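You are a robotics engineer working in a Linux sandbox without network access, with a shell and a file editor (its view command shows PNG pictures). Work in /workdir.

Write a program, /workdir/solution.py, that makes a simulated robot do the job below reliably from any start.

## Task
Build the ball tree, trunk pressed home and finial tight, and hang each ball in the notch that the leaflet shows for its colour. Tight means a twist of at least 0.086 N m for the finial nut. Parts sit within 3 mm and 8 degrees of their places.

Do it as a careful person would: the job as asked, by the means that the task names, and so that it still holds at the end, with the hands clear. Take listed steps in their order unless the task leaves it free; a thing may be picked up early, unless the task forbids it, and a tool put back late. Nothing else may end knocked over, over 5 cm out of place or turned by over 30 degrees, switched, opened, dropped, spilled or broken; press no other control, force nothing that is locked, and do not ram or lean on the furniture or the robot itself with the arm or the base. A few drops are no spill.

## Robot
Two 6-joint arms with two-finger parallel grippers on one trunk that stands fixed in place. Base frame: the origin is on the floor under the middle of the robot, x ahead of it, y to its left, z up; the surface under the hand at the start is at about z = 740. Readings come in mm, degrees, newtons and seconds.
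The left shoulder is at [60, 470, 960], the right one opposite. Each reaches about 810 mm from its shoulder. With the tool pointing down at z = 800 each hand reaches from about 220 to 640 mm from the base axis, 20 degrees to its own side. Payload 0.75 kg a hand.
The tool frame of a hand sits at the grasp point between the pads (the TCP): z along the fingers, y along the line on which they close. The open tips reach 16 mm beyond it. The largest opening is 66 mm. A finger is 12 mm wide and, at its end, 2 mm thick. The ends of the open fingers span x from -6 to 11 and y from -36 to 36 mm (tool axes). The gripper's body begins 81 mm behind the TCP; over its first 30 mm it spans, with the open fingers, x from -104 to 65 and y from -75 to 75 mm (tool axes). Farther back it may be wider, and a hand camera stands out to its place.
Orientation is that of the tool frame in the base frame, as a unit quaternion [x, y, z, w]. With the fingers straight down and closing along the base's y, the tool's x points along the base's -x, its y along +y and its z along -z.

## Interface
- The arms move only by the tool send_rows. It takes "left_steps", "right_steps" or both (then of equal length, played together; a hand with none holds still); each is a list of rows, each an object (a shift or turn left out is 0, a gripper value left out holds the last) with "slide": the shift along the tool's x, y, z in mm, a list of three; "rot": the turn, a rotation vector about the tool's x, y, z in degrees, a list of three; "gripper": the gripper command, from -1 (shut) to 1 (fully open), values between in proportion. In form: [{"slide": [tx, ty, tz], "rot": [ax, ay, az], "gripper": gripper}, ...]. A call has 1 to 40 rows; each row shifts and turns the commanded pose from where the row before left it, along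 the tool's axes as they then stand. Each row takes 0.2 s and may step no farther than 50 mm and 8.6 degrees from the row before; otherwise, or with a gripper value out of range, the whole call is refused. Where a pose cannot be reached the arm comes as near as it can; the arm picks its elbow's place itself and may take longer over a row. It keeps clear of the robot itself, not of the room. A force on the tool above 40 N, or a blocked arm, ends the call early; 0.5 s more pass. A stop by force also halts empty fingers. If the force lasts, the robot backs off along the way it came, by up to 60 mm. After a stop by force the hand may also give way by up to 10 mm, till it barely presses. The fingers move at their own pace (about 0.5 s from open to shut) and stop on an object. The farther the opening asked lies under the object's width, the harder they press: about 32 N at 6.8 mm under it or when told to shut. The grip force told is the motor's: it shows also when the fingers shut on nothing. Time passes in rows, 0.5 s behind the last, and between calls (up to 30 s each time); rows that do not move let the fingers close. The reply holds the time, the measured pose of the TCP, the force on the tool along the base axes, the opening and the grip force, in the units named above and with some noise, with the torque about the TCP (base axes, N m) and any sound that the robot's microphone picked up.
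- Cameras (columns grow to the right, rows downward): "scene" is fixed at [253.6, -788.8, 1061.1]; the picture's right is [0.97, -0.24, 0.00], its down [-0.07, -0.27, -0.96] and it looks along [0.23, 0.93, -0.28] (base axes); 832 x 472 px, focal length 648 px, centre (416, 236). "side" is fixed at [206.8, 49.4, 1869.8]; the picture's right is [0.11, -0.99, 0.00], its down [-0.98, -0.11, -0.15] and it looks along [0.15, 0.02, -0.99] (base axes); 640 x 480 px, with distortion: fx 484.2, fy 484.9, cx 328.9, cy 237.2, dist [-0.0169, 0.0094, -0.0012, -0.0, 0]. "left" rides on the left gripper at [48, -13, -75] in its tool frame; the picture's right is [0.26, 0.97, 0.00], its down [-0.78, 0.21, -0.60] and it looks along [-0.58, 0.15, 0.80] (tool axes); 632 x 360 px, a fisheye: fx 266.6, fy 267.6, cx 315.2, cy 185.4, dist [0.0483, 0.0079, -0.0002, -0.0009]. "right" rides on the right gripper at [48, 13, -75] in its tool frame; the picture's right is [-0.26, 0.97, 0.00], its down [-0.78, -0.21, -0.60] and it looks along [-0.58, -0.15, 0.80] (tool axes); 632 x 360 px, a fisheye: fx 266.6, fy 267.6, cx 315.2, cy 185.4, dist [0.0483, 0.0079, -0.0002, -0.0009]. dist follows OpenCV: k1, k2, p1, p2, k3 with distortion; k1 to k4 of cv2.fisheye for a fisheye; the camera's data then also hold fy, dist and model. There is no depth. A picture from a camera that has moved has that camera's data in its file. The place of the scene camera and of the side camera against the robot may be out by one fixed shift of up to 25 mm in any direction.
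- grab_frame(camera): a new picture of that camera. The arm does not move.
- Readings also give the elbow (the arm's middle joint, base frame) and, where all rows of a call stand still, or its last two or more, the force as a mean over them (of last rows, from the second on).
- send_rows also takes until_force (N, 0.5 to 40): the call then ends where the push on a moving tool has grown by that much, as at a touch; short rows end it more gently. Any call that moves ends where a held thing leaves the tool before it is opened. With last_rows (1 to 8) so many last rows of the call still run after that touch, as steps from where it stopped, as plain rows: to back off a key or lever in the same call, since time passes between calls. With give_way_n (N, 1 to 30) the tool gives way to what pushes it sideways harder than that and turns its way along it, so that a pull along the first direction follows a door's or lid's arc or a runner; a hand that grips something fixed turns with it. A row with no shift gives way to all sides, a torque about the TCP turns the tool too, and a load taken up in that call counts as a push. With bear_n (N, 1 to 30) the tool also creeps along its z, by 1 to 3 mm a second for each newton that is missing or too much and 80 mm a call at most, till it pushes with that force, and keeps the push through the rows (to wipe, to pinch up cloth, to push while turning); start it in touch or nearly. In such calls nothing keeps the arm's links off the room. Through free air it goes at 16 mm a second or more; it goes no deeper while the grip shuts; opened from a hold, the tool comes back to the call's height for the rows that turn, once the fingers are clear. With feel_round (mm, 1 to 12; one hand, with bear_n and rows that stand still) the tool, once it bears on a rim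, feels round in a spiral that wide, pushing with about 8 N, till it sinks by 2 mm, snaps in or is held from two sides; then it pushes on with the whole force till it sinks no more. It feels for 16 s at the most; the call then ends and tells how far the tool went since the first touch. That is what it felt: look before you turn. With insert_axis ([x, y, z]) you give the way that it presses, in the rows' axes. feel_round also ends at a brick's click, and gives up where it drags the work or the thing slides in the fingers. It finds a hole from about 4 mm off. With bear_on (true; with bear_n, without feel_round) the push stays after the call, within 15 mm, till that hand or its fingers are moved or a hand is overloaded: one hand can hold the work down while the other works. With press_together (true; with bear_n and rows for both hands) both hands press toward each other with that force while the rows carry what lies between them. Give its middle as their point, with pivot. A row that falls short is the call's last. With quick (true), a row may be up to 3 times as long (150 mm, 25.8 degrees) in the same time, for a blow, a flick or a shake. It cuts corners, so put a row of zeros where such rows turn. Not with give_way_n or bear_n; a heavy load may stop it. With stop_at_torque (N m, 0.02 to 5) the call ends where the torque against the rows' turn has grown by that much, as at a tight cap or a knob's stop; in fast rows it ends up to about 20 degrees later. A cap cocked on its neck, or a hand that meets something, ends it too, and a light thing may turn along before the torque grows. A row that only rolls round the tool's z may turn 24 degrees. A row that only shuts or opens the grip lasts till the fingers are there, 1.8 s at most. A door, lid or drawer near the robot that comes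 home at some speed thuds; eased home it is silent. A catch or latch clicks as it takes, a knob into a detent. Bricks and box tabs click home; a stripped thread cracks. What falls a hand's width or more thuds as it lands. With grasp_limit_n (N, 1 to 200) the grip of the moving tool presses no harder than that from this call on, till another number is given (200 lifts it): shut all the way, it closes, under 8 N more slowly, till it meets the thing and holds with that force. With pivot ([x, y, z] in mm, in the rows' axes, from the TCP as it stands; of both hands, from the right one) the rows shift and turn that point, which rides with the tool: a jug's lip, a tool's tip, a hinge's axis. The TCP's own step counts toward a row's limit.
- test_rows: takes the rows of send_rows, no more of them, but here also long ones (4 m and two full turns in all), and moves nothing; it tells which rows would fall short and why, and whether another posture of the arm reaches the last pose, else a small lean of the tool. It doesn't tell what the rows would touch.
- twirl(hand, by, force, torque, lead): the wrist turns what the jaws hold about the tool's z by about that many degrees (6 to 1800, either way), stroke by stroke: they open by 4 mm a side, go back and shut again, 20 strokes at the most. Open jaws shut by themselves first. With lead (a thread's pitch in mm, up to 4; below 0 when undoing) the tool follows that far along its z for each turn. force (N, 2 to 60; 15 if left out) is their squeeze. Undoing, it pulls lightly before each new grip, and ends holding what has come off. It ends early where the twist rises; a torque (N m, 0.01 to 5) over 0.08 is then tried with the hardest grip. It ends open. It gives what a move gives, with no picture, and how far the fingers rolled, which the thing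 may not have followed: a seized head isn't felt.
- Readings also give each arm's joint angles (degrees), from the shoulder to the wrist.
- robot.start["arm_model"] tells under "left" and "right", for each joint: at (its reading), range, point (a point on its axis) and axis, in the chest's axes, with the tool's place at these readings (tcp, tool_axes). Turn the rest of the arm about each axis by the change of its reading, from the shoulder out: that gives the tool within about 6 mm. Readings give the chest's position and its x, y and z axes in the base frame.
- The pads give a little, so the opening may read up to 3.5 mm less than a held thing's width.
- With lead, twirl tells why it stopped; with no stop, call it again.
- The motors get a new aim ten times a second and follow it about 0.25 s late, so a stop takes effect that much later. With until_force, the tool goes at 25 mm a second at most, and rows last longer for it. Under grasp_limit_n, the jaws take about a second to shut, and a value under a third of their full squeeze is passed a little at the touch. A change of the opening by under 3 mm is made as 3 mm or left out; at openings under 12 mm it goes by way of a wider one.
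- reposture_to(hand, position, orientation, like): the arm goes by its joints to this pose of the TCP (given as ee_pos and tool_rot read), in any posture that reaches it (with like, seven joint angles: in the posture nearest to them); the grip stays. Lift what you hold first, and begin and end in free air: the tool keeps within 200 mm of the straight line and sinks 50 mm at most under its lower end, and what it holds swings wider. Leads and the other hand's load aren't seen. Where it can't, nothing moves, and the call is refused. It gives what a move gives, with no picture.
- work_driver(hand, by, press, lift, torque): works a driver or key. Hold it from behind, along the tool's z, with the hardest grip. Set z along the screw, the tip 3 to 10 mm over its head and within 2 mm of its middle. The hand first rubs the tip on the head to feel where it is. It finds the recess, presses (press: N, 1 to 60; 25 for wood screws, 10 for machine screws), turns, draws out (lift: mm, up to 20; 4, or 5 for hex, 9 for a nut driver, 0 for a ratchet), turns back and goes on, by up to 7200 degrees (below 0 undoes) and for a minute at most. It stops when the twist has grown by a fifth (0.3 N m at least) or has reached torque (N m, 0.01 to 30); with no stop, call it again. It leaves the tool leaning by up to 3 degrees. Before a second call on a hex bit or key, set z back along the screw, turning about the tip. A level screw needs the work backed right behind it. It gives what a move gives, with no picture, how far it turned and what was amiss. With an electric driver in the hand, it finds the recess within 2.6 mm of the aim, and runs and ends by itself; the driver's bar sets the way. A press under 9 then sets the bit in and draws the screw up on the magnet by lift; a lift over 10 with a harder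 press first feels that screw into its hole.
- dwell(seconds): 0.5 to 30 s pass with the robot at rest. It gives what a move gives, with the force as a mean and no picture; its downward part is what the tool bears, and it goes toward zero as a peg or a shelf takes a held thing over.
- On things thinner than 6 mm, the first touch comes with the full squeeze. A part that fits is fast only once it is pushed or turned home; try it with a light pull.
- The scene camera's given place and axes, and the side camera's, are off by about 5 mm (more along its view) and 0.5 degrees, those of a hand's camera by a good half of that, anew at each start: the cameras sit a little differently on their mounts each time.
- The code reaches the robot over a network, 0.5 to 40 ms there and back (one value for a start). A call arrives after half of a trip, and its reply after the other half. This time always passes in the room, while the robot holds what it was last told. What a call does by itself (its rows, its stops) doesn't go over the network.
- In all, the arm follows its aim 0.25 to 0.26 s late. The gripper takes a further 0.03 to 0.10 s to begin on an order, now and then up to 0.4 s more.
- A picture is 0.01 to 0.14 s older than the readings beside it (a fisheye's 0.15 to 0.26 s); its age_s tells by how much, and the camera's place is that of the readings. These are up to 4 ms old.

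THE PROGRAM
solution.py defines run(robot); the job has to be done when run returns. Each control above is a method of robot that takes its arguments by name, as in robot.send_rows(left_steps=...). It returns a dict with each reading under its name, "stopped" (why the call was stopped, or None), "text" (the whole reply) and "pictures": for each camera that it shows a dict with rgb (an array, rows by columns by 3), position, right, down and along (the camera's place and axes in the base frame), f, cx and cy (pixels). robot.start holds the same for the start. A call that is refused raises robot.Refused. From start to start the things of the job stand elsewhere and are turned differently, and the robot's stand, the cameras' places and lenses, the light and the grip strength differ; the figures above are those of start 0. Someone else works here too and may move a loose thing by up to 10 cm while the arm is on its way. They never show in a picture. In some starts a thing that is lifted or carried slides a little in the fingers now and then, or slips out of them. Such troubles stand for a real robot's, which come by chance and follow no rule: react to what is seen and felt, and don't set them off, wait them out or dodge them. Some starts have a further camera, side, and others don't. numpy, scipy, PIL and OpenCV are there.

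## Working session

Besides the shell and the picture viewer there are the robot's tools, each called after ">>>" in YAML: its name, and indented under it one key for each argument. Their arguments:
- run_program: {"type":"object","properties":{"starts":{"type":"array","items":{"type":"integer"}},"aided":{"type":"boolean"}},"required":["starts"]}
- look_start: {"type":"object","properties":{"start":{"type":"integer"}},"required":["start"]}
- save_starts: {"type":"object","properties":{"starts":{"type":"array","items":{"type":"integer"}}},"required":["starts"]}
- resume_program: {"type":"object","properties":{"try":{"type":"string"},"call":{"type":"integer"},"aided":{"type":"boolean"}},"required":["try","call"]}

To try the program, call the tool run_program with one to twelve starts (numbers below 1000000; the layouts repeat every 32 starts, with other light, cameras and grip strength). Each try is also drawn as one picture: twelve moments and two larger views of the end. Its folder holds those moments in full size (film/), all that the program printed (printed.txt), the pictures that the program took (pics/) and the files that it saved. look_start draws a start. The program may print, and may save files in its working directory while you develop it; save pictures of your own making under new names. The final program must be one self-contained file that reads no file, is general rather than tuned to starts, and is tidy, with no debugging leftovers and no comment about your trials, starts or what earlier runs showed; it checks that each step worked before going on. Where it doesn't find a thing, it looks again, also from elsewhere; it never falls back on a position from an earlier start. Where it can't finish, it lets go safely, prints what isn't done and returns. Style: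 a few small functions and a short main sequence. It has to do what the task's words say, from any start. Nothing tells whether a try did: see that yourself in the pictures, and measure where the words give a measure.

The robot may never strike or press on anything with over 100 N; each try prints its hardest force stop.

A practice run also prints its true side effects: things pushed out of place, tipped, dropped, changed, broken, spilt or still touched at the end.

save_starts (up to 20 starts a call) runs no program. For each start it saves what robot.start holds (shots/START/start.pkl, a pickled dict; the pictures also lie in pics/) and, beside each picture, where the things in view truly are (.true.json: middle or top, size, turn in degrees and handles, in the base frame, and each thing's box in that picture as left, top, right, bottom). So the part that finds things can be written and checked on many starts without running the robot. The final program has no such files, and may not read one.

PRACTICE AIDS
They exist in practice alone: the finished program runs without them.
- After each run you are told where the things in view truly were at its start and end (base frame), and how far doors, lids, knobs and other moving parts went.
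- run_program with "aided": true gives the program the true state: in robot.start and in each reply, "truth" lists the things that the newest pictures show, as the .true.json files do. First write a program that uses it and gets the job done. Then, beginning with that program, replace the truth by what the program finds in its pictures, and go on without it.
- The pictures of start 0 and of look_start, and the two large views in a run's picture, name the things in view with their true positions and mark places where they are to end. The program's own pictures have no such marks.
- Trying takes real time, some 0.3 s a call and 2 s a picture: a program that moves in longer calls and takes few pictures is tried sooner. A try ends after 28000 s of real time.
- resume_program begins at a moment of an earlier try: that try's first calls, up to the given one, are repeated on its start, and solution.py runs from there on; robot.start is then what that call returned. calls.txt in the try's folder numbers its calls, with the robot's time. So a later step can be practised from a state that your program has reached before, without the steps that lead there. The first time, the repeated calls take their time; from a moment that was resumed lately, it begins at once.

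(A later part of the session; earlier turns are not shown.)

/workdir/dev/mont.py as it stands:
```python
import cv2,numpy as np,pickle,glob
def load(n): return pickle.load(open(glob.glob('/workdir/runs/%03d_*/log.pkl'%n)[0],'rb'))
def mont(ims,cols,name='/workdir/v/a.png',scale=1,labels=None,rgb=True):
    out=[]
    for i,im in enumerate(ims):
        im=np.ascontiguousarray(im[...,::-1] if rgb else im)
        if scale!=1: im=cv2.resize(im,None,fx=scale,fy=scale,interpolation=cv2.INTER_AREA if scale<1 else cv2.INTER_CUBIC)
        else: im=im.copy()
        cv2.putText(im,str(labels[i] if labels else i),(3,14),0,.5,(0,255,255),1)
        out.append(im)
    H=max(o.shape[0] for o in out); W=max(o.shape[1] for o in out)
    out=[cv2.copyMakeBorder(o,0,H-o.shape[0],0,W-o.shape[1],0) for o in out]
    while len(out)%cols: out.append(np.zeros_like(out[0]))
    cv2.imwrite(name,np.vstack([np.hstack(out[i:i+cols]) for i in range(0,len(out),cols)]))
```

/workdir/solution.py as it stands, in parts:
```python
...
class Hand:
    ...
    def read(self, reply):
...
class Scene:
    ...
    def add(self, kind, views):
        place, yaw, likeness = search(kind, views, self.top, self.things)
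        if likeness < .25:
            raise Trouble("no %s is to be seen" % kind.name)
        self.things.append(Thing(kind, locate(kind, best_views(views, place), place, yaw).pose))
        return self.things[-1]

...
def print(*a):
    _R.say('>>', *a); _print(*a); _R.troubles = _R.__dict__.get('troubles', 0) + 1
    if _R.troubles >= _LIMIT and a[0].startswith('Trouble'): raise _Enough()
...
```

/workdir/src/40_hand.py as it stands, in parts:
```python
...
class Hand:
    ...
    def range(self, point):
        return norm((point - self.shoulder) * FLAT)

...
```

View /workdir/v/a.png

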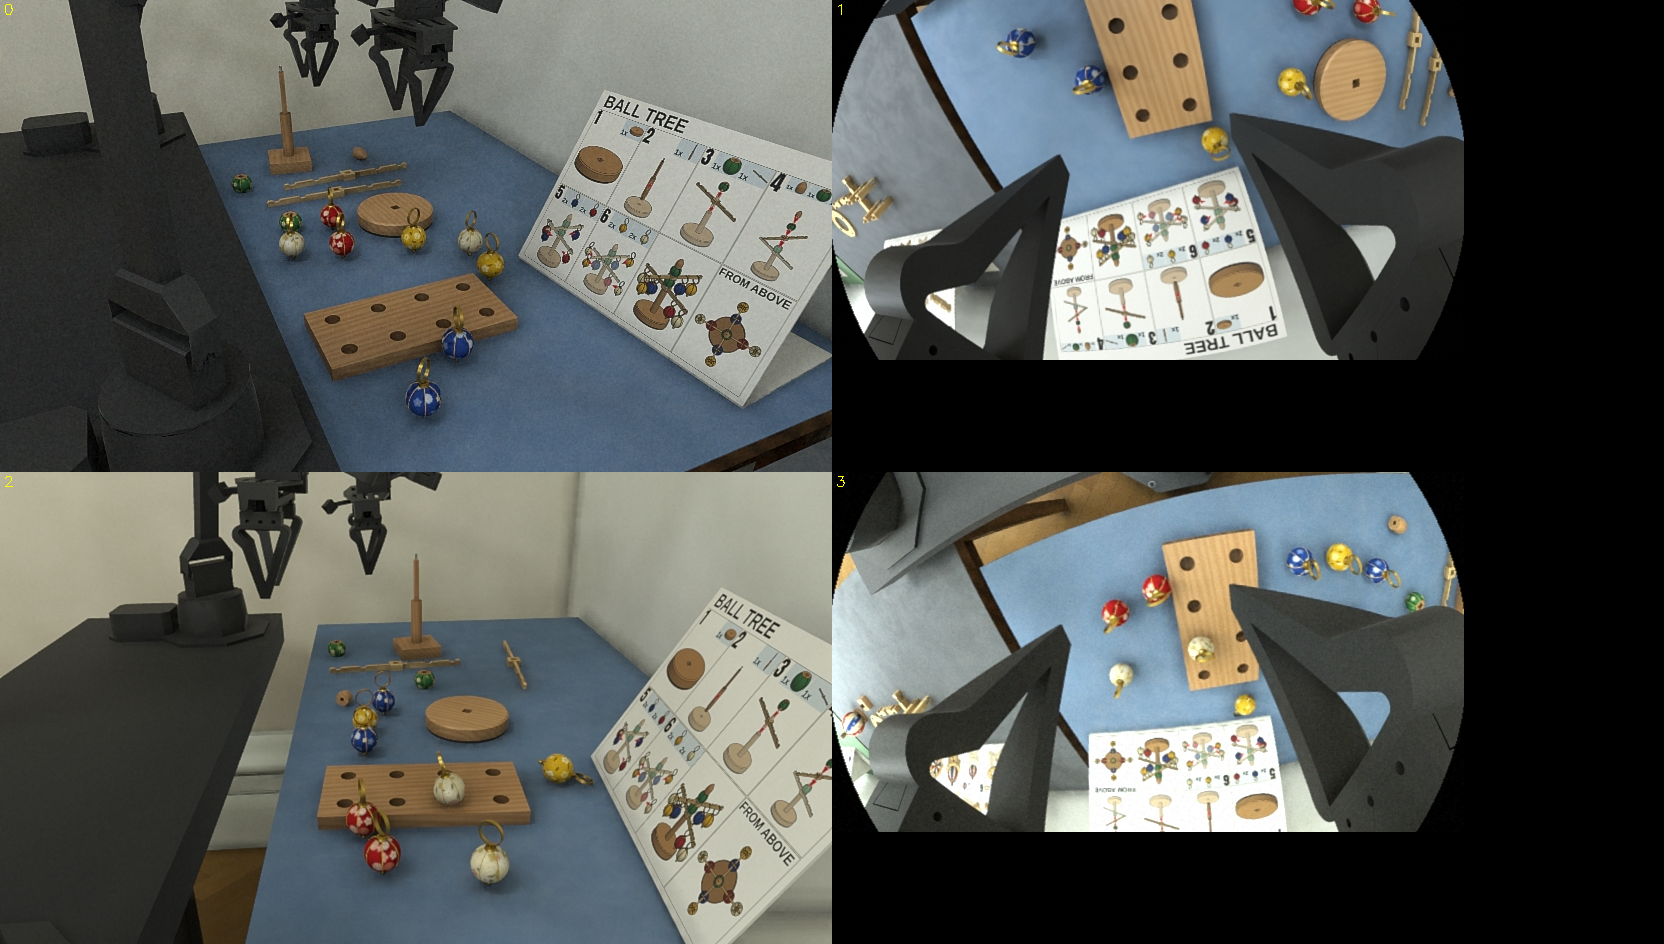

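```bash
cd /workdir; python3 - <<'EOF'
import sys; sys.path.insert(0,'/workdir/dev')
from mont import mont
import cv2,numpy as np
ref=cv2.imread('shots/3/pics/000_scene.png')
H0=cv2.getPerspectiveTransform(np.float32([[603,91],[895,181],[743,407],[519,259]]),np.float32([[0,0],[600,0],[600,420],[0,420]]))
flat=cv2.warpPerspective(ref,H0,(600,420),flags=cv2.INTER_CUBIC)
S=cv2.SIFT_create(); 
refs=[]
for im,H in ((flat,np.eye(3)),(cv2.resize(ref,None,fx=2,fy=2),H0@np.diag([.5,.5,1]))):
    k,d=S.detectAndCompute(im,None); p=cv2.perspectiveTransform(np.float32([x.pt for x in k])[None],H)[0]; ok=(p>0).all(1)&(p<[600,420]).all(1); refs.append((p[ok],d[ok]))
P=np.concatenate([r[0] for r in refs]); 
out=[];lab=[]
for s in range(32):
    best=(0,)
    for c in ('scene','side','right'):
        im=cv2.imread('shots/%d/pics/000_%s.png'%(s,c))
        if im is None: continue
        im=cv2.resize(im,None,fx=2,fy=2,interpolation=cv2.INTER_CUBIC); k,d=S.detectAndCompute(im,None); A=[];B=[]
        for p,dr in refs:
            for m,n in cv2.BFMatcher().knnMatch(dr,d,k=2):
                if m.distance<.8*n.distance: A.append(k[m.trainIdx].pt);B.append(p[m.queryIdx])
        if len(A)<8: continue
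        H,inl=cv2.findHomography(np.float32(A),np.float32(B),cv2.RANSAC,5)
        if H is None: continue
        w=cv2.warpPerspective(im,H,(600,420),flags=cv2.INTER_CUBIC)[225:420,290:590]
        sc=cv2.matchTemplate(cv2.GaussianBlur(w,(0,0),2),cv2.GaussianBlur(flat[235:410,300:580],(0,0),2),cv2.TM_CCOEFF_NORMED).max()
        if sc>best[0]: best=(sc,w)
    out.append(best[1] if best[0] else flat[:195,:300]*0); lab.append('%d %.2f'%(s,best[0]))
mont(out,6,labels=lab,rgb=False,scale=.9)
EOF
```

```text
(no output)
```

View /workdir/v/a.png

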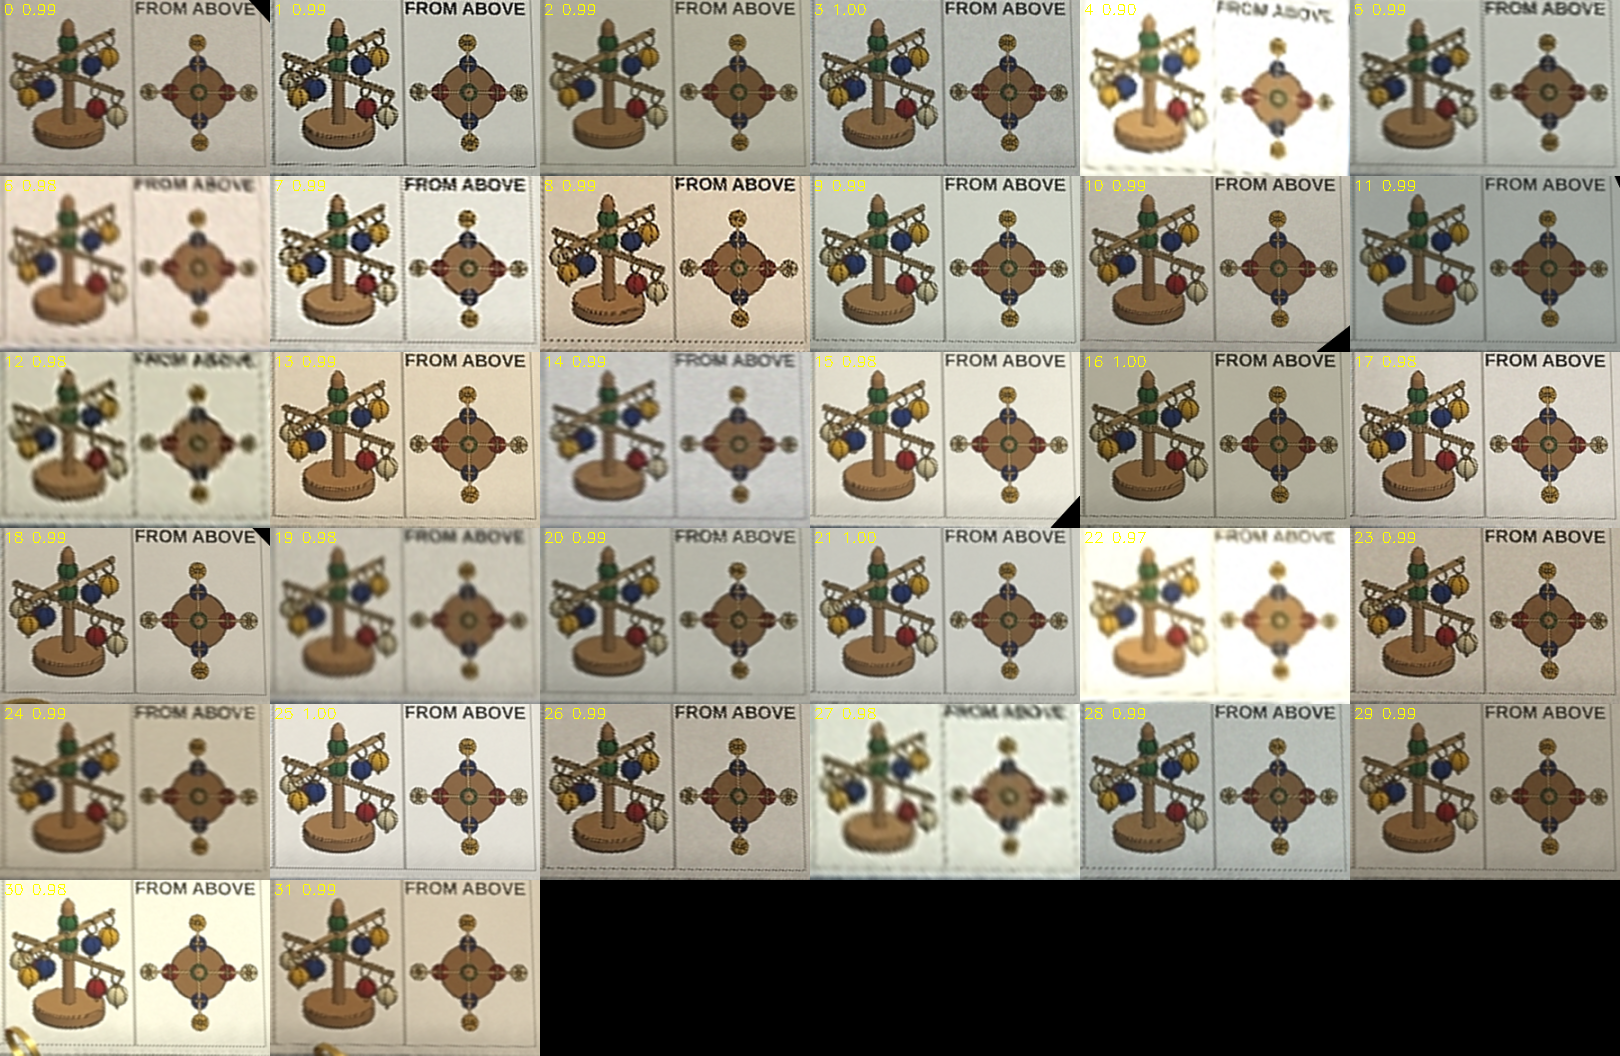

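```bash
cd /workdir; sed -n 60,200p src/10_geometry.py; cat src/45_calibrate.py src/50_search.py; dev/mk.sh final; awk 'length>120' solution.py; python3 - <<'EOF'
import ast,re
s=open('/workdir/solution.py').read(); t=ast.parse(s)
names=set()
for n in ast.walk(t):
    if isinstance(n,(ast.FunctionDef,ast.ClassDef)): names.add(n.name)
    if isinstance(n,ast.Name) and isinstance(n.ctx,ast.Store): names.add(n.id)
    if isinstance(n,ast.Attribute) and isinstance(n.ctx,ast.Store): names.add(n.attr)
    if isinstance(n,ast.arg): names.add(n.arg)
    if isinstance(n,ast.alias): names.add(n.asname or n.name)
print('once:',[n for n in names if len(re.findall(r'\b%s\b'%n,s))<2])
print(re.findall(r'.*(?:open\(|pickle|truth|trial|debug).*',s))
EOF
```

```text
def turn(vector):
    pose = shift(np.zeros(np.shape(vector)))
    matrices = Rotation.from_rotvec(np.reshape(vector, (-1, 3)), degrees=True).as_matrix()
    pose[..., :3, :3] = matrices.reshape(np.shape(vector) + (3,))
    return pose


def about(line, degrees):
    return turn(np.multiply.outer(degrees, line))


def turn_vector(pose):
    return Rotation.from_matrix(pose[..., :3, :3]).as_rotvec(degrees=True)


def put_at(pose, place):
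    return shift(place - at(pose)) @ pose


def frame(z, x):
    """The rotation with this z axis and an x axis near the given one."""
    y = unit(np.cross(z, x))
    pose = shift(0 * y)
    pose[..., :3, :3] = np.stack(np.broadcast_arrays(np.cross(y, unit(z)), y, unit(z)), -1)
    return pose


def placed(pose, points):
    origin = at(pose) if np.ndim(points) == 1 else at(pose)[..., None, :]
    return points @ pose[..., :3, :3].swapaxes(-1, -2) + origin


def product(*sets):
    """Every chain of one pose from each set."""
    poses = np.eye(4)[None]
    for more in sets:
        poses = (poses[:, None] @ np.reshape(more, (-1, 4, 4))).reshape(-1, 4, 4)
    return poses


def between(a, b, step=25, swing=6):
    """Poses along the straight way from a (left out) to b."""
    spin = turn_vector(inverse(a) @ b)
    n = int(max(norm(at(b) - at(a)) / step, norm(spin) / swing)) + 1
    t = np.arange(1, n + 1) / n
    return shift(np.outer(t, at(b) - at(a))) @ a @ about(spin, t)


def downward(yaw, lean=0, roll=0):
    """Fingers down, leaning toward the heading yaw; without roll the camera is on the lower side."""
    return product(about(Z, yaw), about(Y, 180 - np.array(lean)), about(Z, roll)).squeeze()


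def spokes(n):
    return axis(about(Z, np.arange(n) * 360 / n), 0)


# ---------------------------------------------------------------- the arms

SHOULDER = {"left": np.array([60, 470, 960.0]), "right": np.array([60, -470, 960.0])}
JOINT_LOW = np.array([-120, -90, 27, -160, 4, -170])
JOINT_HIGH = np.array([120, 70, 170, 160, 123, 170])
ELBOW, FOREARM, WRIST = np.array([59.55, 0, 300]), 300.0, 200.0


def elbow_pose(q):
    return about(Z, q[..., 0]) @ about(Y, q[..., 1]) @ shift(ELBOW) @ about(Y, q[..., 2])


def forward(q):
    """The pose of the tool, seen from the shoulder."""
    wrist = elbow_pose(q) @ shift(Z * FOREARM)
    return wrist @ about(Z, q[..., 3]) @ about(Y, q[..., 4]) @ about(Z, q[..., 5]) @ shift(Z * WRIST)


def backward(pose):
    """The joint angles for a pose seen from the shoulder. Beyond its reach the arm is stretched."""
    w, upper = at(pose) - axis(pose, 2) * WRIST, norm(ELBOW)
    bend = np.arccos(np.clip((norm(w) ** 2 - upper ** 2 - FOREARM ** 2) / (2 * upper * FOREARM), -1, 1))
    rise = np.arctan2(norm(w * FLAT), w[..., 2]) - np.arctan2(FOREARM * np.sin(bend), upper + FOREARM * np.cos(bend))
    bend, rise, crank = np.degrees(bend), np.degrees(rise), heading(ELBOW[::-2])
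    wrist = about(Y, -rise - bend) @ about(Z, -heading(w)) @ pose
    return np.stack([heading(w), rise - crank, bend + crank, heading(axis(wrist, 2)), angle(axis(wrist, 2), Z),
                     heading(wrist[..., 2, :2] * [-1, 1])], -1)


def energy(q):
    """A measure of how high the arm's weight is."""
    tool = forward(q)
    return (2.15 * at(elbow_pose(q)) + 1.9 * placed(tool, -Z * WRIST) + .35 * at(tool))[..., 2] / 300


def softness(q):
    """By how many degrees each joint sags from its aim, and by how many friction may hold it back."""
    pull = (energy(q) - energy(q + np.eye(6))) / np.radians(1)
    return pull * [0, .27, .17, 3, 2.7, 0], abs(pull) * [0, .085, .1, 0, 0, 0] + [.28, .33, .24, .08, .08, .35]


def comes_to_rest(q, command):
    """Where joints at q come to rest under a commanded pose."""
    aim = backward(command)
    sag, friction = softness(aim)
    return np.clip(q, aim + sag - friction, aim + sag + friction)


# ---------------------------------------------------------------- the errors of the readings

ERROR_SPREAD = np.r_[1, 1, 1, 3, 3, 3, [3] * 3, [3] * 3, [.3] * 3]


def fingertip_sighting(view):
    view = copy.copy(view)
    view.hidden = 0 * view.hidden
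    return view, None, Fit([view], fingertips_outline, view.tool, [3, 3, 3, .3, .3, .3], (16, 12, 8, 5, 3, 2, 2))


def calibrate(sightings):
    """Adjusts the hands' errors and the things' places until all sightings (view, thing, fit) agree."""
    views = list(dict.fromkeys(view for view, _, _ in sightings))
    hands = list(dict.fromkeys(view.hand for view in views))
    guesses = {thing: thing.pose for _, thing, _ in sightings if thing}
    sightings = sightings + [fingertip_sighting(next(v for v in views if v.hand is hand)) for hand in hands]
    edges = [[part[fit.good > .5][::2] for part in fit.edges] for _, _, fit in sightings]

    def misses(values):
        errors, moves = np.split(values, [15 * len(hands)])
        for hand, part in zip(hands, errors.reshape(-1, 15)):
            hand.errors = part * ERROR_SPREAD
        for thing, (x, y, z, yaw) in zip(guesses, moves.reshape(-1, 4)):
            level = thing.kind.level + z * (8 if thing.kind in BALL_KINDS else .2)
            middle = placed(guesses[thing], thing.kind.middle) * FLAT + [30 * x, 30 * y, TABLE + level]
            thing.pose = thing.kind.posed(middle, about(Z, 10 * yaw) @ put_at(guesses[thing], 0 * Z))
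        for view in views + [view for view, thing, _ in sightings if not thing]:
            view.place()
        return [((view.project(placed(thing.pose if thing else view.tool, points)) - found) * normal).sum(1)
                / np.sqrt(len(points) + 1) for (view, thing, _), (points, normal, found) in zip(sightings, edges)]

    start = np.concatenate([hand.errors / ERROR_SPREAD for hand in hands] + [np.zeros(4 * len(guesses))])
    misses(least_squares(lambda v: np.r_[5 * np.concatenate(misses(v)), v], start, loss="soft_l1", max_nfev=12).x)


# ---------------------------------------------------------------- finding things

CELL = 2.5
GRID = np.stack(np.meshgrid(np.arange(180, 920, CELL), np.arange(-620, 920, CELL), [TABLE], indexing="ij"), -1)[:, :, 0]


def learn_table_tones(hand, views):
    points = brick([300, -150, TABLE], [620, 550, TABLE], 10)
    tones = np.concatenate([sample(view.tones, view.project(points)) for view in views])
    hand.table_tones = np.median(tones[tones[:, 2] > np.percentile(tones[:, 2], 90) - .6], 0)


def draw_hull(image, points):
    hull = cv2.convexHull(points.round().astype(np.int32))
    return cv2.polylines(cv2.fillConvexPoly(image, hull, 1), [hull], True, 1, 3)


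def coverage(views, colour, points, known=()):
    """How much of a colour the views show at these points. What the known things hide counts as not seen."""
    total, weight = 0, 1e-3
    for view in views:
        hidden, uv, sight = view.hidden.copy(), view.project(points), view.eye - points
        for thing in known:
            draw_hull(hidden, view.project(thing.points))
        seen = (sample(hidden, uv, 1) == 0) * (sight[..., 2] * 300 / norm(sight) ** 2) ** 4
        total, weight = total + seen * sample(view.colour(colour), uv), weight + seen
    return (total / weight).astype(np.float32)


def colour_share(views, kind, middles):
    """How much of its colour the views show for a round thing with its middle at each of these places."""
    return coverage(views, kind.colour, middles[..., None, :] + globe(13)).mean(-1)


def stencil(kind, yaw):
    """A filter that is positive on a thing's footprint and negative on a rim around it."""
    points = placed(kind.posed(0 * Z, about(Z, yaw) @ kind.postures[0]), kind.body)[:, :2]
    cells = ((points - 1.5 * unit(points)) / CELL).round().astype(int)
    half = abs(cells).max() + 8
    inside = np.zeros((2 * half + 1,) * 2, np.float32)
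    inside[tuple((cells + half).T)] = 1
    inside = cv2.morphologyEx(inside, cv2.MORPH_CLOSE, np.ones((5, 5)))
    rim = cv2.dilate(inside, np.ones((11, 11))) - cv2.dilate(inside, np.ones((3, 3)))
    return inside / inside.sum() - rim / rim.sum()


def around(place, radius):
    distances = norm((GRID - place) * FLAT)
    return distances < distances.min() + radius


def search(kind, views, allowed, known=()):
    """The place and yaw at which the views show a footprint best, within the allowed cells, and how well."""
    rows, columns = np.nonzero(allowed)
    margin = int(norm(kind.body - kind.middle).max() / CELL) + 6
    window = tuple(slice(max(k.min() - margin, 0), k.max() + margin) for k in (rows, columns))
    points = GRID[window] + Z * kind.level
    known = [thing for thing in known if thing.kind.colour == kind.colour or thing.kind not in SUPPORTS]
    cover = coverage(views, kind.colour, points, known)
    peaks = [cv2.minMaxLoc(cv2.filter2D(cover, -1, stencil(kind, yaw), borderType=cv2.BORDER_CONSTANT),
                           allowed[window].astype(np.uint8))[1::2] + (yaw,) for yaw in kind.yaws]
    likeness, (column, row), yaw = max(peaks)
    return points[row, column], yaw, likeness


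def shows(view, thing):
    """The share of a thing that is in a view, if that is from near enough."""
    sight = view.eye - thing.middle
    near = (norm(sight) < 520) & (angle(sight, Z) < 55)
    return (sample(view.hidden, view.project(thing.points), 1) == 0).mean() * near


def best_views(views, point, count=3):
    """The views that show a point from nearest and most freely."""
    def merit(view):
        sight = view.eye - point
        return (sample(view.hidden, view.project(point + 25 * spokes(12)), 1) == 0).mean() * sight[2] / norm(sight) ** 2
    return sorted(views, key=merit)[-count:]


def sphere_centre(views, colour, place):
    """The place near by at which a sphere's rim lies on the sharpest change of tone, with the colour inside it."""
    places = place + brick([-18, -18, -13], [18, 18, 23], 1.8)
    merit = -.002 * norm(places - place)
    for view in views:
        out = placed(frame(view.eye - place, [.3, .9, .1]), spokes(32))
        tones = np.dstack([view.tones, view.colour(colour, 1.2)])
        inside, outside = (sample(tones, view.project(places[:, None] + out * (BALL + side))) for side in (-1, 1))
        step = inside - outside
        merit += (np.minimum(norm(step[..., :3] * [5, 10, 1.5]), 1) + .6 * step[..., 3]).mean(1)
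    return at(Fit(views, lambda eye: sphere(0 * Z, BALL, eye), shift(places[merit.argmax()]), [2] * 6, (3, 2)).pose)


def brass_on_ring(views, poses):
    """From 0 to 1: how well the rings of balls at these poses cover the brass in the views."""
    rings, merit = placed(poses, RING_POINTS), 0
    for view in views:
        uv, sight = view.project(rings), placed(poses, -Z * RING_UP)[..., None, :] - view.eye
        unseen = (angle(rings - view.eye, sight) < np.degrees(BALL / norm(sight))) | (sample(view.hidden, uv, 1) > 0)
        brass, table = view.colour("brass", .8), view.colour("table", .8)
        glint = sample(table, view.project(placed(poses, .7 * RING_POINTS))) - sample(table, uv)
        merit += np.where(unseen, .3, np.maximum(sample(brass, uv), .7 * glint)).mean(-1)
    return merit / len(views) - (rings[..., 2].min(-1) < TABLE - 5)


WOBBLES = product(shift(-Z * RING_UP), turn(brick([-6, -6, -12], [6, 6, 12], 3.1)), shift(Z * RING_UP))


def locate_ball(views, starts):
    """The best fit of a ball near one of these poses. A few unlike ones that have brass on the ring are followed up."""
    merit, fits = brass_on_ring(views, starts), []
    for _ in range(4):
        start = starts[merit.argmax()]
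        merit[(norm(at(starts) - at(start)) < 9) & (abs(axis(starts, 0) @ axis(start, 0)) > .96)] = -1
        start = start @ WOBBLES[brass_on_ring(views, start @ WOBBLES).argmax()]
        fits.append(Fit(views, ball_outline, start, [2, 2, 2, 4, 4, 4], (4, 3, 2, 2)))
        edges = Fit(views, ring_outline, fits[-1].pose, [.1] * 6, (2,)).good.sum() / 58 / len(views)
        fits[-1].score = (edges + brass_on_ring(views, fits[-1].pose)) / 2
    return max(fits, key=lambda fit: fit.score)


def locate(kind, views, place, yaw=0):
    """The best fit of a loose thing whose middle is near the place, in whichever posture."""
    spread, reaches = [7, 7, 2, .5, .5, 20 if len(kind.postures) > 1 else 4], (12, 8, 6, 4, 2, 2)
    if kind.colour != "wood":
        place, spread, reaches = sphere_centre(views, kind.colour, place), [1.5, 1.5, 1.5, 1, 1, 20], (5, 4, 3, 2, 2)
    starts = kind.posed(place, about(Z, yaw) @ kind.postures)
    if kind in BALL_KINDS:
        return locate_ball(views, starts)
    fits = [Fit(views, kind.shape, start, spread, reaches) for start in starts]
    return max(fits, key=lambda fit: fit.good.sum() if kind is BEAD else fit.score)


def table_top(views, known):
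    """The cells of the table that are not under a large stranger such as the leaflet, and points on the walls."""
    bare = (coverage(views, "table", GRID) > .4).astype(np.uint8)
    _, _, stats, _ = cv2.connectedComponentsWithStats(cv2.erode(bare, np.ones((5, 5))))
    left, near, wide, deep, _ = stats[1 + stats[1:, 4].argmax()]
    for thing in known:
        draw_hull(bare, (thing.points - GRID[0, 0])[:, 1::-1] / CELL)
    top = np.zeros_like(bare)
    top[near:near + deep, left:left + wide] = cv2.morphologyEx(bare, cv2.MORPH_CLOSE, np.ones((35, 35)))[
        near:near + deep, left:left + wide]
    border = cv2.morphologyEx(top, cv2.MORPH_GRADIENT, np.ones((4, 4)))
    border[:near + 20], border[:, :left + 20] = 0, 0
    feet = GRID[::3, ::3][border[::3, ::3] > 0]
    walls = np.concatenate([feet + (Z + .4 * X) * height for height in range(0, 420, 10)])
    return cv2.erode(top, np.ones((3, 25))) > 0, walls
2184 solution.py
once: ['run']
[]
```

>>> run_program:
  starts: [134,136,139,146,148,149,129,130]

```text
start 134: the program ran to its end; ended at 2421 s after 1669 calls; force stops 0; side effects: none; picture: runs/044_start134/film.png
truly, at the start (base frame, mm): tree base middle [535.0, 219.0, 754.0], turned 133.0 degrees; notched arm middle [437.0, 396.0, 747.0], turned -7.0 degrees; green bead middle [718.0, 395.0, 756.0], turned 175.0 degrees; red ball middle [296.0, 266.0, 782.0], turned 105.0 degrees; red ball middle [620.0, -122.0, 782.0], turned -167.0 degrees; cream ball middle [467.0, 69.0, 782.0], turned -133.0 degrees; cream ball middle [401.0, -214.0, 782.0], turned 93.0 degrees; notched arm middle [425.0, 455.0, 747.0], turned 0.0 degrees; green bead middle [425.0, 571.0, 756.0], turned -79.0 degrees; blue ball middle [366.0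, 137.0, 782.0], turned 99.0 degrees; blue ball middle [616.0, 77.0, 782.0], turned -20.0 degrees; yellow ball middle [292.0, 94.0, 782.0], turned 133.0 degrees; yellow ball middle [486.0, -230.0, 782.0], turned 38.0 degrees; tree trunk middle [526.0, 543.0, 856.0], turned -105.0 degrees; finial nut middle [328.0, 573.0, 753.0], turned 6.0 degrees; ball board middle [420.0, -60.0, 750.0], turned -90.0 degrees
truly, at the end (base frame, mm): tree base middle [483.0, 383.0, 754.0], turned 141.0 degrees; notched arm middle [482.0, 383.0, 871.0], turned 49.0 degrees; green bead middle [482.0, 383.0, 940.0], turned 138.0 degrees; red ball middle [528.0, 435.0, 833.0], turned 49.0 degrees; red ball middle [437.0, 332.0, 833.0], turned 49.0 degrees; cream ball middle [562.0, 474.0, 833.0], turned -132.0 degrees; cream ball middle [402.0, 292.0, 833.0], turned 48.0 degrees; notched arm middle [482.0, 383.0, 917.0], turned -42.0 degrees; green bead middle [482.0, 383.0, 894.0], turned -131.0 degrees; blue ball middle [430.0, 432.0, 879.0], turned 138.0 degrees; blue ball middle [533.0, 337.0, 879.0], turned -42.0 degrees; yellow ball middle [393.0, 465.0, 879.0], turned 137.0 degrees; yellow ball middle [572.0, 302.0, 879.0], turned -43.0 degrees; tree trunk middle [483.0, 383.0, 858.0], turned -131.0 degrees; finial nut middle [483.0, 383.0, 973.0], turned -136.0 degrees; trunk block middle [526.0, 543.0, 753.0], turned -105.0 degrees
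The tree is built and all balls hang.

start 136: the program ran to its end; ended at 2497 s after 1725 calls; force stops 0; side effects: none; picture: runs/044_start136/film.png
truly, at the start (base frame, mm): tree base middle [330.0, 265.0, 754.0], turned -176.0 degrees; notched arm middle [455.0, 391.0, 747.0], turned -173.0 degrees; green bead middle [294.0, 513.0, 756.0], turned -115.0 degrees; red ball middle [339.0, 140.0, 782.0], turned 163.0 degrees; red ball middle [482.0, 151.0, 782.0], turned -120.0 degrees; cream ball middle [505.0, 58.0, 782.0], turned 60.0 degrees; cream ball middle [366.0, 70.0, 782.0], turned 13.0 degrees; notched arm middle [375.0, 455.0, 747.0], turned 0.0 degrees; green bead middle [516.0, 645.0, 756.0], turned -138.0 degrees; blue ball middle [567.0, -46.0, 782.0], turned 70.0 degrees; blue ball middle [281.0, 57.0, 782.0], turned -14.0 degrees; yellow ball middle [574.0, 131.0, 782.0], turned -93.0 degrees; yellow ball middle [370.0, -176.0, 782.0], turned 88.0 degrees; tree trunk middle [495.0, 545.0, 856.0], turned -86.0 degrees; finial nut middle [450.0, 672.0, 753.0], turned -47.0 degrees; ball board middle [370.0, -60.0, 750.0], turned -90.0 degrees
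truly, at the end (base frame, mm): tree base middle [432.0, 397.0, 754.0], turned -129.0 degrees; notched arm middle [432.0, 397.0, 871.0], turned -131.0 degrees; green bead middle [432.0, 397.0, 894.0], turned -131.0 degrees; red ball middle [477.0, 450.0, 833.0], turned -130.0 degrees; red ball middle [386.0, 345.0, 833.0], turned -134.0 degrees; cream ball middle [353.0, 305.0, 833.0], turned -131.0 degrees; cream ball middle [511.0, 489.0, 833.0], turned 50.0 degrees; notched arm middle [432.0, 397.0, 917.0], turned -42.0 degrees; green bead middle [432.0, 397.0, 940.0], turned -132.0 degrees; blue ball middle [483.0, 351.0, 879.0], turned 139.0 degrees; blue ball middle [380.0, 445.0, 879.0], turned -42.0 degrees; yellow ball middle [522.0, 317.0, 879.0], turned -42.0 degrees; yellow ball middle [339.0, 478.0, 879.0], turned 135.0 degrees; tree trunk middle [432.0, 397.0, 858.0], turned -41.0 degrees; finial nut middle [432.0, 397.0, 973.0], turned 47.0 degrees; trunk block middle [494.0, 544.0, 753.0], turned -86.0 degrees
Trouble: the finial is not where it was.
The tree is built and all balls hang.

start 139: the program ran to its end; ended at 2234 s after 1504 calls; force stops 0; side effects: none; picture: runs/044_start139/film.png
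truly, at the start (base frame, mm): tree base middle [316.0, 349.0, 754.0], turned 16.0 degrees; notched arm middle [459.0, 500.0, 747.0], turned -1.0 degrees; green bead middle [368.0, 748.0, 756.0], turned 116.0 degrees; red ball middle [406.0, -80.0, 782.0], turned 10.0 degrees; red ball middle [503.0, 250.0, 782.0], turned -100.0 degrees; cream ball middle [564.0, 88.0, 782.0], turned -95.0 degrees; cream ball middle [514.0, -127.0, 782.0], turned 84.0 degrees; notched arm middle [395.0, 557.0, 747.0], turned 1.0 degrees; green bead middle [265.0, 617.0, 756.0], turned -130.0 degrees; blue ball middle [265.0, 194.0, 782.0], turned -37.0 degrees; blue ball middle [542.0, 172.0, 782.0], turned 110.0 degrees; yellow ball middle [336.0, 164.0, 782.0], turned -104.0 degrees; yellow ball middle [555.0, -60.0, 782.0], turned 119.0 degrees; tree trunk middle [501.0, 668.0, 856.0], turned -82.0 degrees; finial nut middle [399.0, 654.0, 753.0], turned 62.0 degrees; ball board middle [370.0, 40.0, 750.0], turned -90.0 degrees
truly, at the end (base frame, mm): tree base middle [418.0, 475.0, 754.0], turned 58.0 degrees; notched arm middle [418.0, 474.0, 871.0], turned 58.0 degrees; green bead middle [418.0, 474.0, 940.0], turned 55.0 degrees; red ball middle [455.0, 534.0, 833.0], turned -122.0 degrees; red ball middle [381.0, 416.0, 833.0], turned -122.0 degrees; cream ball middle [483.0, 577.0, 833.0], turned -122.0 degrees; cream ball middle [353.0, 371.0, 833.0], turned 57.0 degrees; notched arm middle [418.0, 474.0, 917.0], turned -34.0 degrees; green bead middle [418.0, 474.0, 894.0], turned 145.0 degrees; blue ball middle [359.0, 514.0, 879.0], turned -34.0 degrees; blue ball middle [477.0, 435.0, 879.0], turned 146.0 degrees; yellow ball middle [318.0, 541.0, 879.0],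 turned -34.0 degrees; yellow ball middle [520.0, 407.0, 879.0], turned -36.0 degrees; tree trunk middle [418.0, 475.0, 858.0], turned -124.0 degrees; finial nut middle [418.0, 475.0, 973.0], turned -101.0 degrees; slotted post middle [420.0, -705.0, 782.0], turned -90.0 degrees
Trouble: the left hand cannot reach there.
The tree is built and all balls hang.

start 146: the program ran to its end; ended at 2454 s after 1622 calls; force stops 0; side effects: none; picture: runs/044_start146/film.png
truly, at the start (base frame, mm): tree base middle [537.0, 295.0, 754.0], turned 140.0 degrees; notched arm middle [405.0, 450.0, 747.0], turned -5.0 degrees; green bead middle [315.0, 764.0, 756.0], turned 73.0 degrees; red ball middle [441.0, -116.0, 782.0], turned 179.0 degrees; red ball middle [633.0, -135.0, 782.0], turned 36.0 degrees; cream ball middle [457.0, -50.0, 790.0], turned -72.0 degrees; cream ball middle [303.0, -144.0, 782.0], turned 135.0 degrees; notched arm middle [482.0, 508.0, 747.0], turned 0.0 degrees; green bead middle [311.0, 338.0, 756.0], turned 140.0 degrees; blue ball middle [298.0, 189.0, 782.0], turned -108.0 degrees; blue ball middle [464.0, 132.0, 782.0], turned -22.0 degrees; yellow ball middle [650.0, 125.0, 782.0], turned -109.0 degrees; yellow ball middle [385.0, 259.0, 782.0], turned -43.0 degrees; tree trunk middle [463.0, 637.0, 856.0], turned -92.0 degrees; finial nut middle [310.0, 577.0, 753.0], turned -18.0 degrees; ball board middle [420.0, -10.0, 750.0], turned -90.0 degrees
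truly, at the end (base frame, mm): tree base middle [525.0, 447.0, 754.0], turned 144.0 degrees; notched arm middle [525.0, 447.0, 871.0], turned 54.0 degrees; green bead middle [525.0, 447.0, 940.0], turned 53.0 degrees; red ball middle [484.0, 390.0, 833.0], turned -126.0 degrees; red ball middle [565.0, 503.0, 833.0], turned 53.0 degrees; cream ball middle [455.0, 349.0, 833.0], turned 54.0 degrees; cream ball middle [596.0, 546.0, 833.0], turned -127.0 degrees; notched arm middle [525.0, 447.0, 917.0], turned -35.0 degrees; green bead middle [525.0, 447.0, 894.0], turned -126.0 degrees; blue ball middle [582.0, 407.0, 879.0], turned 145.0 degrees; blue ball middle [468.0, 488.0, 879.0], turned -35.0 degrees; yellow ball middle [624.0, 377.0, 879.0], turned 144.0 degrees; yellow ball middle [426.0, 518.0, 879.0], turned -36.0 degrees; tree trunk middle [525.0, 447.0, 858.0], turned -126.0 degrees; finial nut middle [525.0, 447.0, 973.0], turned -165.0 degrees; trunk block middle [463.0, 637.0, 753.0], turned -92.0 degrees
Trouble: the left hand fell short.
The tree is built and all balls hang.

start 148: the program ran to its end; ended at 2404 s after 1597 calls; force stops 0; side effects: none; picture: runs/044_start148/film.png
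truly, at the start (base frame, mm): tree base middle [420.0, 293.0, 754.0], turned 99.0 degrees; notched arm middle [738.0, 401.0, 747.0], turned -3.0 degrees; green bead middle [465.0, 577.0, 756.0], turned -132.0 degrees; red ball middle [363.0, 98.0, 782.0], turned -135.0 degrees; red ball middle [378.0, -162.0, 782.0], turned -17.0 degrees; cream ball middle [439.0, 92.0, 782.0], turned -11.0 degrees; cream ball middle [595.0, 232.0, 782.0], turned 140.0 degrees; notched arm middle [453.0, 463.0, 747.0], turned -1.0 degrees; green bead middle [527.0, 746.0, 756.0], turned 125.0 degrees; blue ball middle [452.0, -132.0, 782.0], turned 174.0 degrees; blue ball middle [542.0, -142.0, 782.0], turned -37.0 degrees; yellow ball middle [580.0, 135.0, 782.0], turned -122.0 degrees; yellow ball middle [349.0, 165.0, 782.0], turned 86.0 degrees; tree trunk middle [582.0, 611.0, 856.0], turned -112.0 degrees; finial nut middle [393.0, 548.0, 753.0], turned 26.0 degrees; ball board middle [470.0, -10.0, 750.0], turned -90.0 degrees
truly, at the end (base frame, mm): tree base middle [415.0, 389.0, 754.0], turned 139.0 degrees; notched arm middle [415.0, 389.0, 917.0], turned -43.0 degrees; green bead middle [415.0, 389.0, 894.0], turned -132.0 degrees; red ball middle [368.0, 337.0, 833.0], turned -132.0 degrees; red ball middle [462.0, 441.0, 833.0], turned -129.0 degrees; cream ball middle [334.0, 299.0, 833.0], turned 47.0 degrees; cream ball middle [496.0, 480.0, 833.0], turned -132.0 degrees; notched arm middle [415.0, 389.0, 871.0], turned 48.0 degrees; green bead middle [415.0, 389.0, 940.0], turned 137.0 degrees; blue ball middle [464.0, 341.0, 879.0], turned -42.0 degrees; blue ball middle [365.0, 436.0, 879.0], turned -43.0 degrees; yellow ball middle [324.0, 472.0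, 879.0], turned -42.0 degrees; yellow ball middle [504.0, 307.0, 879.0], turned 138.0 degrees; tree trunk middle [415.0, 389.0, 858.0], turned -132.0 degrees; finial nut middle [415.0, 389.0, 973.0], turned -113.0 degrees; slotted post middle [520.0, -755.0, 782.0], turned -90.0 degrees
Trouble: the left hand was stopped.
The tree is built and all balls hang.

start 149: the program ran to its end; ended at 2848 s after 1919 calls; force stops 0; side effects: none; picture: runs/044_start149/film.png
truly, at the start (base frame, mm): tree base middle [494.0, 63.0, 754.0], turned 160.0 degrees; notched arm middle [362.0, 202.0, 747.0], turned 2.0 degrees; green bead middle [261.0, 129.0, 756.0], turned -118.0 degrees; red ball middle [260.0, -389.0, 782.0], turned -43.0 degrees; red ball middle [240.0, 10.0, 782.0], turned -62.0 degrees; cream ball middle [413.0, -121.0, 782.0], turned -89.0 degrees; cream ball middle [358.0, 11.0, 782.0], turned -57.0 degrees; notched arm middle [379.0, 252.0, 747.0], turned 0.0 degrees; green bead middle [324.0, 329.0, 756.0], turned -131.0 degrees; blue ball middle [340.0, -113.0, 782.0], turned -7.0 degrees; blue ball middle [569.0, -245.0, 782.0], turned -2.0 degrees; yellow ball middle [461.0, -399.0, 782.0], turned 15.0 degrees; yellow ball middle [550.0, -147.0, 782.0], turned 64.0 degrees; tree trunk middle [487.0, 408.0, 856.0], turned -73.0 degrees; finial nut middle [268.0, 417.0, 753.0], turned 121.0 degrees; ball board middle [370.0, -260.0, 750.0], turned -90.0 degrees
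truly, at the end (base frame, mm): tree base middle [415.0, 266.0, 754.0], turned 120.0 degrees; notched arm middle [415.0, 266.0, 871.0], turned 30.0 degrees; green bead middle [415.0, 266.0, 894.0], turned -60.0 degrees; red ball middle [354.0, 231.0, 833.0], turned -152.0 degrees; red ball middle [475.0, 301.0, 833.0], turned 29.0 degrees; cream ball middle [310.0, 206.0, 833.0], turned 29.0 degrees; cream ball middle [520.0, 325.0, 833.0], turned 29.0 degrees; notched arm middle [414.0, 266.0, 917.0], turned 120.0 degrees; green bead middle [415.0, 266.0, 940.0], turned -150.0 degrees; blue ball middle [379.0, 327.0, 879.0], turned -60.0 degrees; blue ball middle [449.0, 206.0, 879.0], turned -60.0 degrees; yellow ball middle [353.0, 371.0, 879.0], turned 120.0 degrees; yellow ball middle [475.0, 161.0, 879.0], turned 120.0 degrees; tree trunk middle [415.0, 266.0, 858.0], turned -151.0 degrees; finial nut middle [415.0, 266.0, 973.0], turned 175.0 degrees; trunk block middle [487.0, 408.0, 753.0], turned -73.0 degrees
Trouble: the arm is not where it was.
Trouble: the arm is not where it was.
The tree is built and all balls hang.

start 129: the program ran to its end; ended at 3107 s after 2140 calls; force stops 0; side effects: none; picture: runs/044_start129/film.png
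truly, at the start (base frame, mm): tree base middle [543.0, 203.0, 754.0], turned -151.0 degrees; notched arm middle [586.0, 363.0, 747.0], turned 7.0 degrees; green bead middle [693.0, 468.0, 756.0], turned 36.0 degrees; red ball middle [454.0, -176.0, 782.0], turned -27.0 degrees; red ball middle [615.0, -146.0, 782.0], turned -141.0 degrees; cream ball middle [566.0, 69.0, 782.0], turned -8.0 degrees; cream ball middle [381.0, 175.0, 782.0], turned -77.0 degrees; notched arm middle [400.0, 492.0, 747.0], turned 179.0 degrees; green bead middle [346.0, 370.0, 756.0], turned -121.0 degrees; blue ball middle [296.0, -21.0, 791.0], turned 2.0 degrees; blue ball middle [601.0, -14.0, 782.0], turned -62.0 degrees; yellow ball middle [365.0, -287.0, 756.0], turned -91.0 degrees; yellow ball middle [344.0, -183.0, 762.0], turned 89.0 degrees; tree trunk middle [419.0, 583.0, 856.0], turned -66.0 degrees; finial nut middle [295.0, 285.0, 753.0], turned -21.0 degrees; ball board middle [399.0, -54.0, 750.0], turned -88.0 degrees
truly, at the end (base frame, mm): tree base middle [546.0, 499.0, 754.0], turned -120.0 degrees; notched arm middle [546.0, 499.0, 871.0], turned 59.0 degrees; green bead middle [546.0, 499.0, 940.0], turned 58.0 degrees; red ball middle [584.0, 559.0, 833.0], turned 56.0 degrees; red ball middle [510.0, 439.0, 833.0], turned -121.0 degrees; cream ball middle [609.0, 603.0, 833.0], turned 58.0 degrees; cream ball middle [483.0, 396.0, 833.0], turned -121.0 degrees; notched arm middle [546.0, 499.0, 917.0], turned 148.0 degrees; green bead middle [546.0, 499.0, 894.0], turned -122.0 degrees; blue ball middle [605.0, 463.0, 879.0], turned 147.0 degrees; blue ball middle [488.0, 536.0, 879.0], turned 148.0 degrees; yellow ball middle [649.0, 436.0, 879.0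], turned 147.0 degrees; yellow ball middle [443.0, 564.0, 879.0], turned -33.0 degrees; tree trunk middle [546.0, 499.0, 858.0], turned -121.0 degrees; finial nut middle [546.0, 499.0, 973.0], turned -95.0 degrees; trunk block middle [418.0, 583.0, 753.0], turned -66.0 degrees
Trouble: the bead is not where it was.
The tree is built and all balls hang.

start 130: the program ran to its end; ended at 2872 s after 1875 calls; force stops 0; side effects: none; picture: runs/044_start130/film.png
truly, at the start (base frame, mm): tree base middle [431.0, 263.0, 754.0], turned -10.0 degrees; notched arm middle [520.0, 436.0, 747.0], turned 7.0 degrees; green bead middle [250.0, 588.0, 756.0], turned -156.0 degrees; red ball middle [282.0, 164.0, 782.0], turned -109.0 degrees; red ball middle [464.0, -162.0, 782.0], turned -14.0 degrees; cream ball middle [252.0, -175.0, 782.0], turned -15.0 degrees; cream ball middle [384.0, -163.0, 782.0], turned -167.0 degrees; notched arm middle [466.0, 499.0, 747.0], turned 2.0 degrees; green bead middle [285.0, 657.0, 756.0], turned 91.0 degrees; blue ball middle [505.0, 120.0, 756.0], turned -90.0 degrees; blue ball middle [570.0, 153.0, 782.0], turned -47.0 degrees; yellow ball middle [586.0, 321.0, 782.0], turned -27.0 degrees; yellow ball middle [562.0, 35.0, 782.0], turned 90.0 degrees; tree trunk middle [431.0, 608.0, 856.0], turned -116.0 degrees; finial nut middle [226.0, 248.0, 753.0], turned -95.0 degrees; ball board middle [371.0, -14.0, 750.0], turned -90.0 degrees
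truly, at the end (base frame, mm): tree base middle [403.0, 473.0, 754.0], turned -31.0 degrees; notched arm middle [403.0, 473.0, 871.0], turned 60.0 degrees; green bead middle [404.0, 473.0, 894.0], turned 149.0 degrees; red ball middle [438.0, 533.0, 833.0], turned -120.0 degrees; red ball middle [370.0, 411.0, 833.0], turned -119.0 degrees; cream ball middle [342.0, 368.0, 833.0], turned -120.0 degrees; cream ball middle [464.0, 578.0, 833.0], turned -120.0 degrees; notched arm middle [404.0, 473.0, 917.0], turned -32.0 degrees; green bead middle [404.0, 473.0, 940.0], turned 58.0 degrees; blue ball middle [462.0, 437.0, 879.0], turned -31.0 degrees; blue ball middle [343.0, 510.0, 879.0], turned -32.0 degrees; yellow ball middle [507.0, 410.0, 879.0], turned -32.0 degrees; yellow ball middle [299.0, 538.0, 879.0], turned 149.0 degrees; tree trunk middle [403.0, 473.0, 858.0], turned 149.0 degrees; finial nut middle [403.0, 473.0, 973.0], turned -23.0 degrees; trunk block middle [430.0, 607.0, 753.0], turned -116.0 degrees
Trouble: the finial is not where it was.
Trouble: the hands cannot get at the finial.
The tree is built and all balls hang.
```

```bash
cd /workdir; ls runs/044_start148 runs/044_start148/film; ls runs/044_start148/pics | tail -5; cat runs/044_start148/printed.txt; head -5 runs/044_start148/calls.txt | cut -c1-250; grep -i -n "stop" runs/044_start148/calls.txt | cut -c1-300 | head; du -sh runs/044_start148; cp solution.py old/solution_044.py
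```

```text
runs/044_start148:
calls.txt
film
film.png
pics
printed.txt
solution.py

runs/044_start148/film:
00_0s.png
01_55s.png
02_108s.png
03_220s.png
04_345s.png
05_549s.png
06_853s.png
07_1053s.png
08_1293s.png
09_1592s.png
10_1959s.png
11_2404s.png
837_left.png
840_left.json
840_left.png
843_left.json
843_left.png
Trouble: the left hand was stopped.
The tree is built and all balls hang.
1 1.8 s send_rows
2 5.0 s send_rows
3 6.7 s send_rows
4 12.1 s send_rows
5 14.0 s send_rows
78M	runs/044_start148
```

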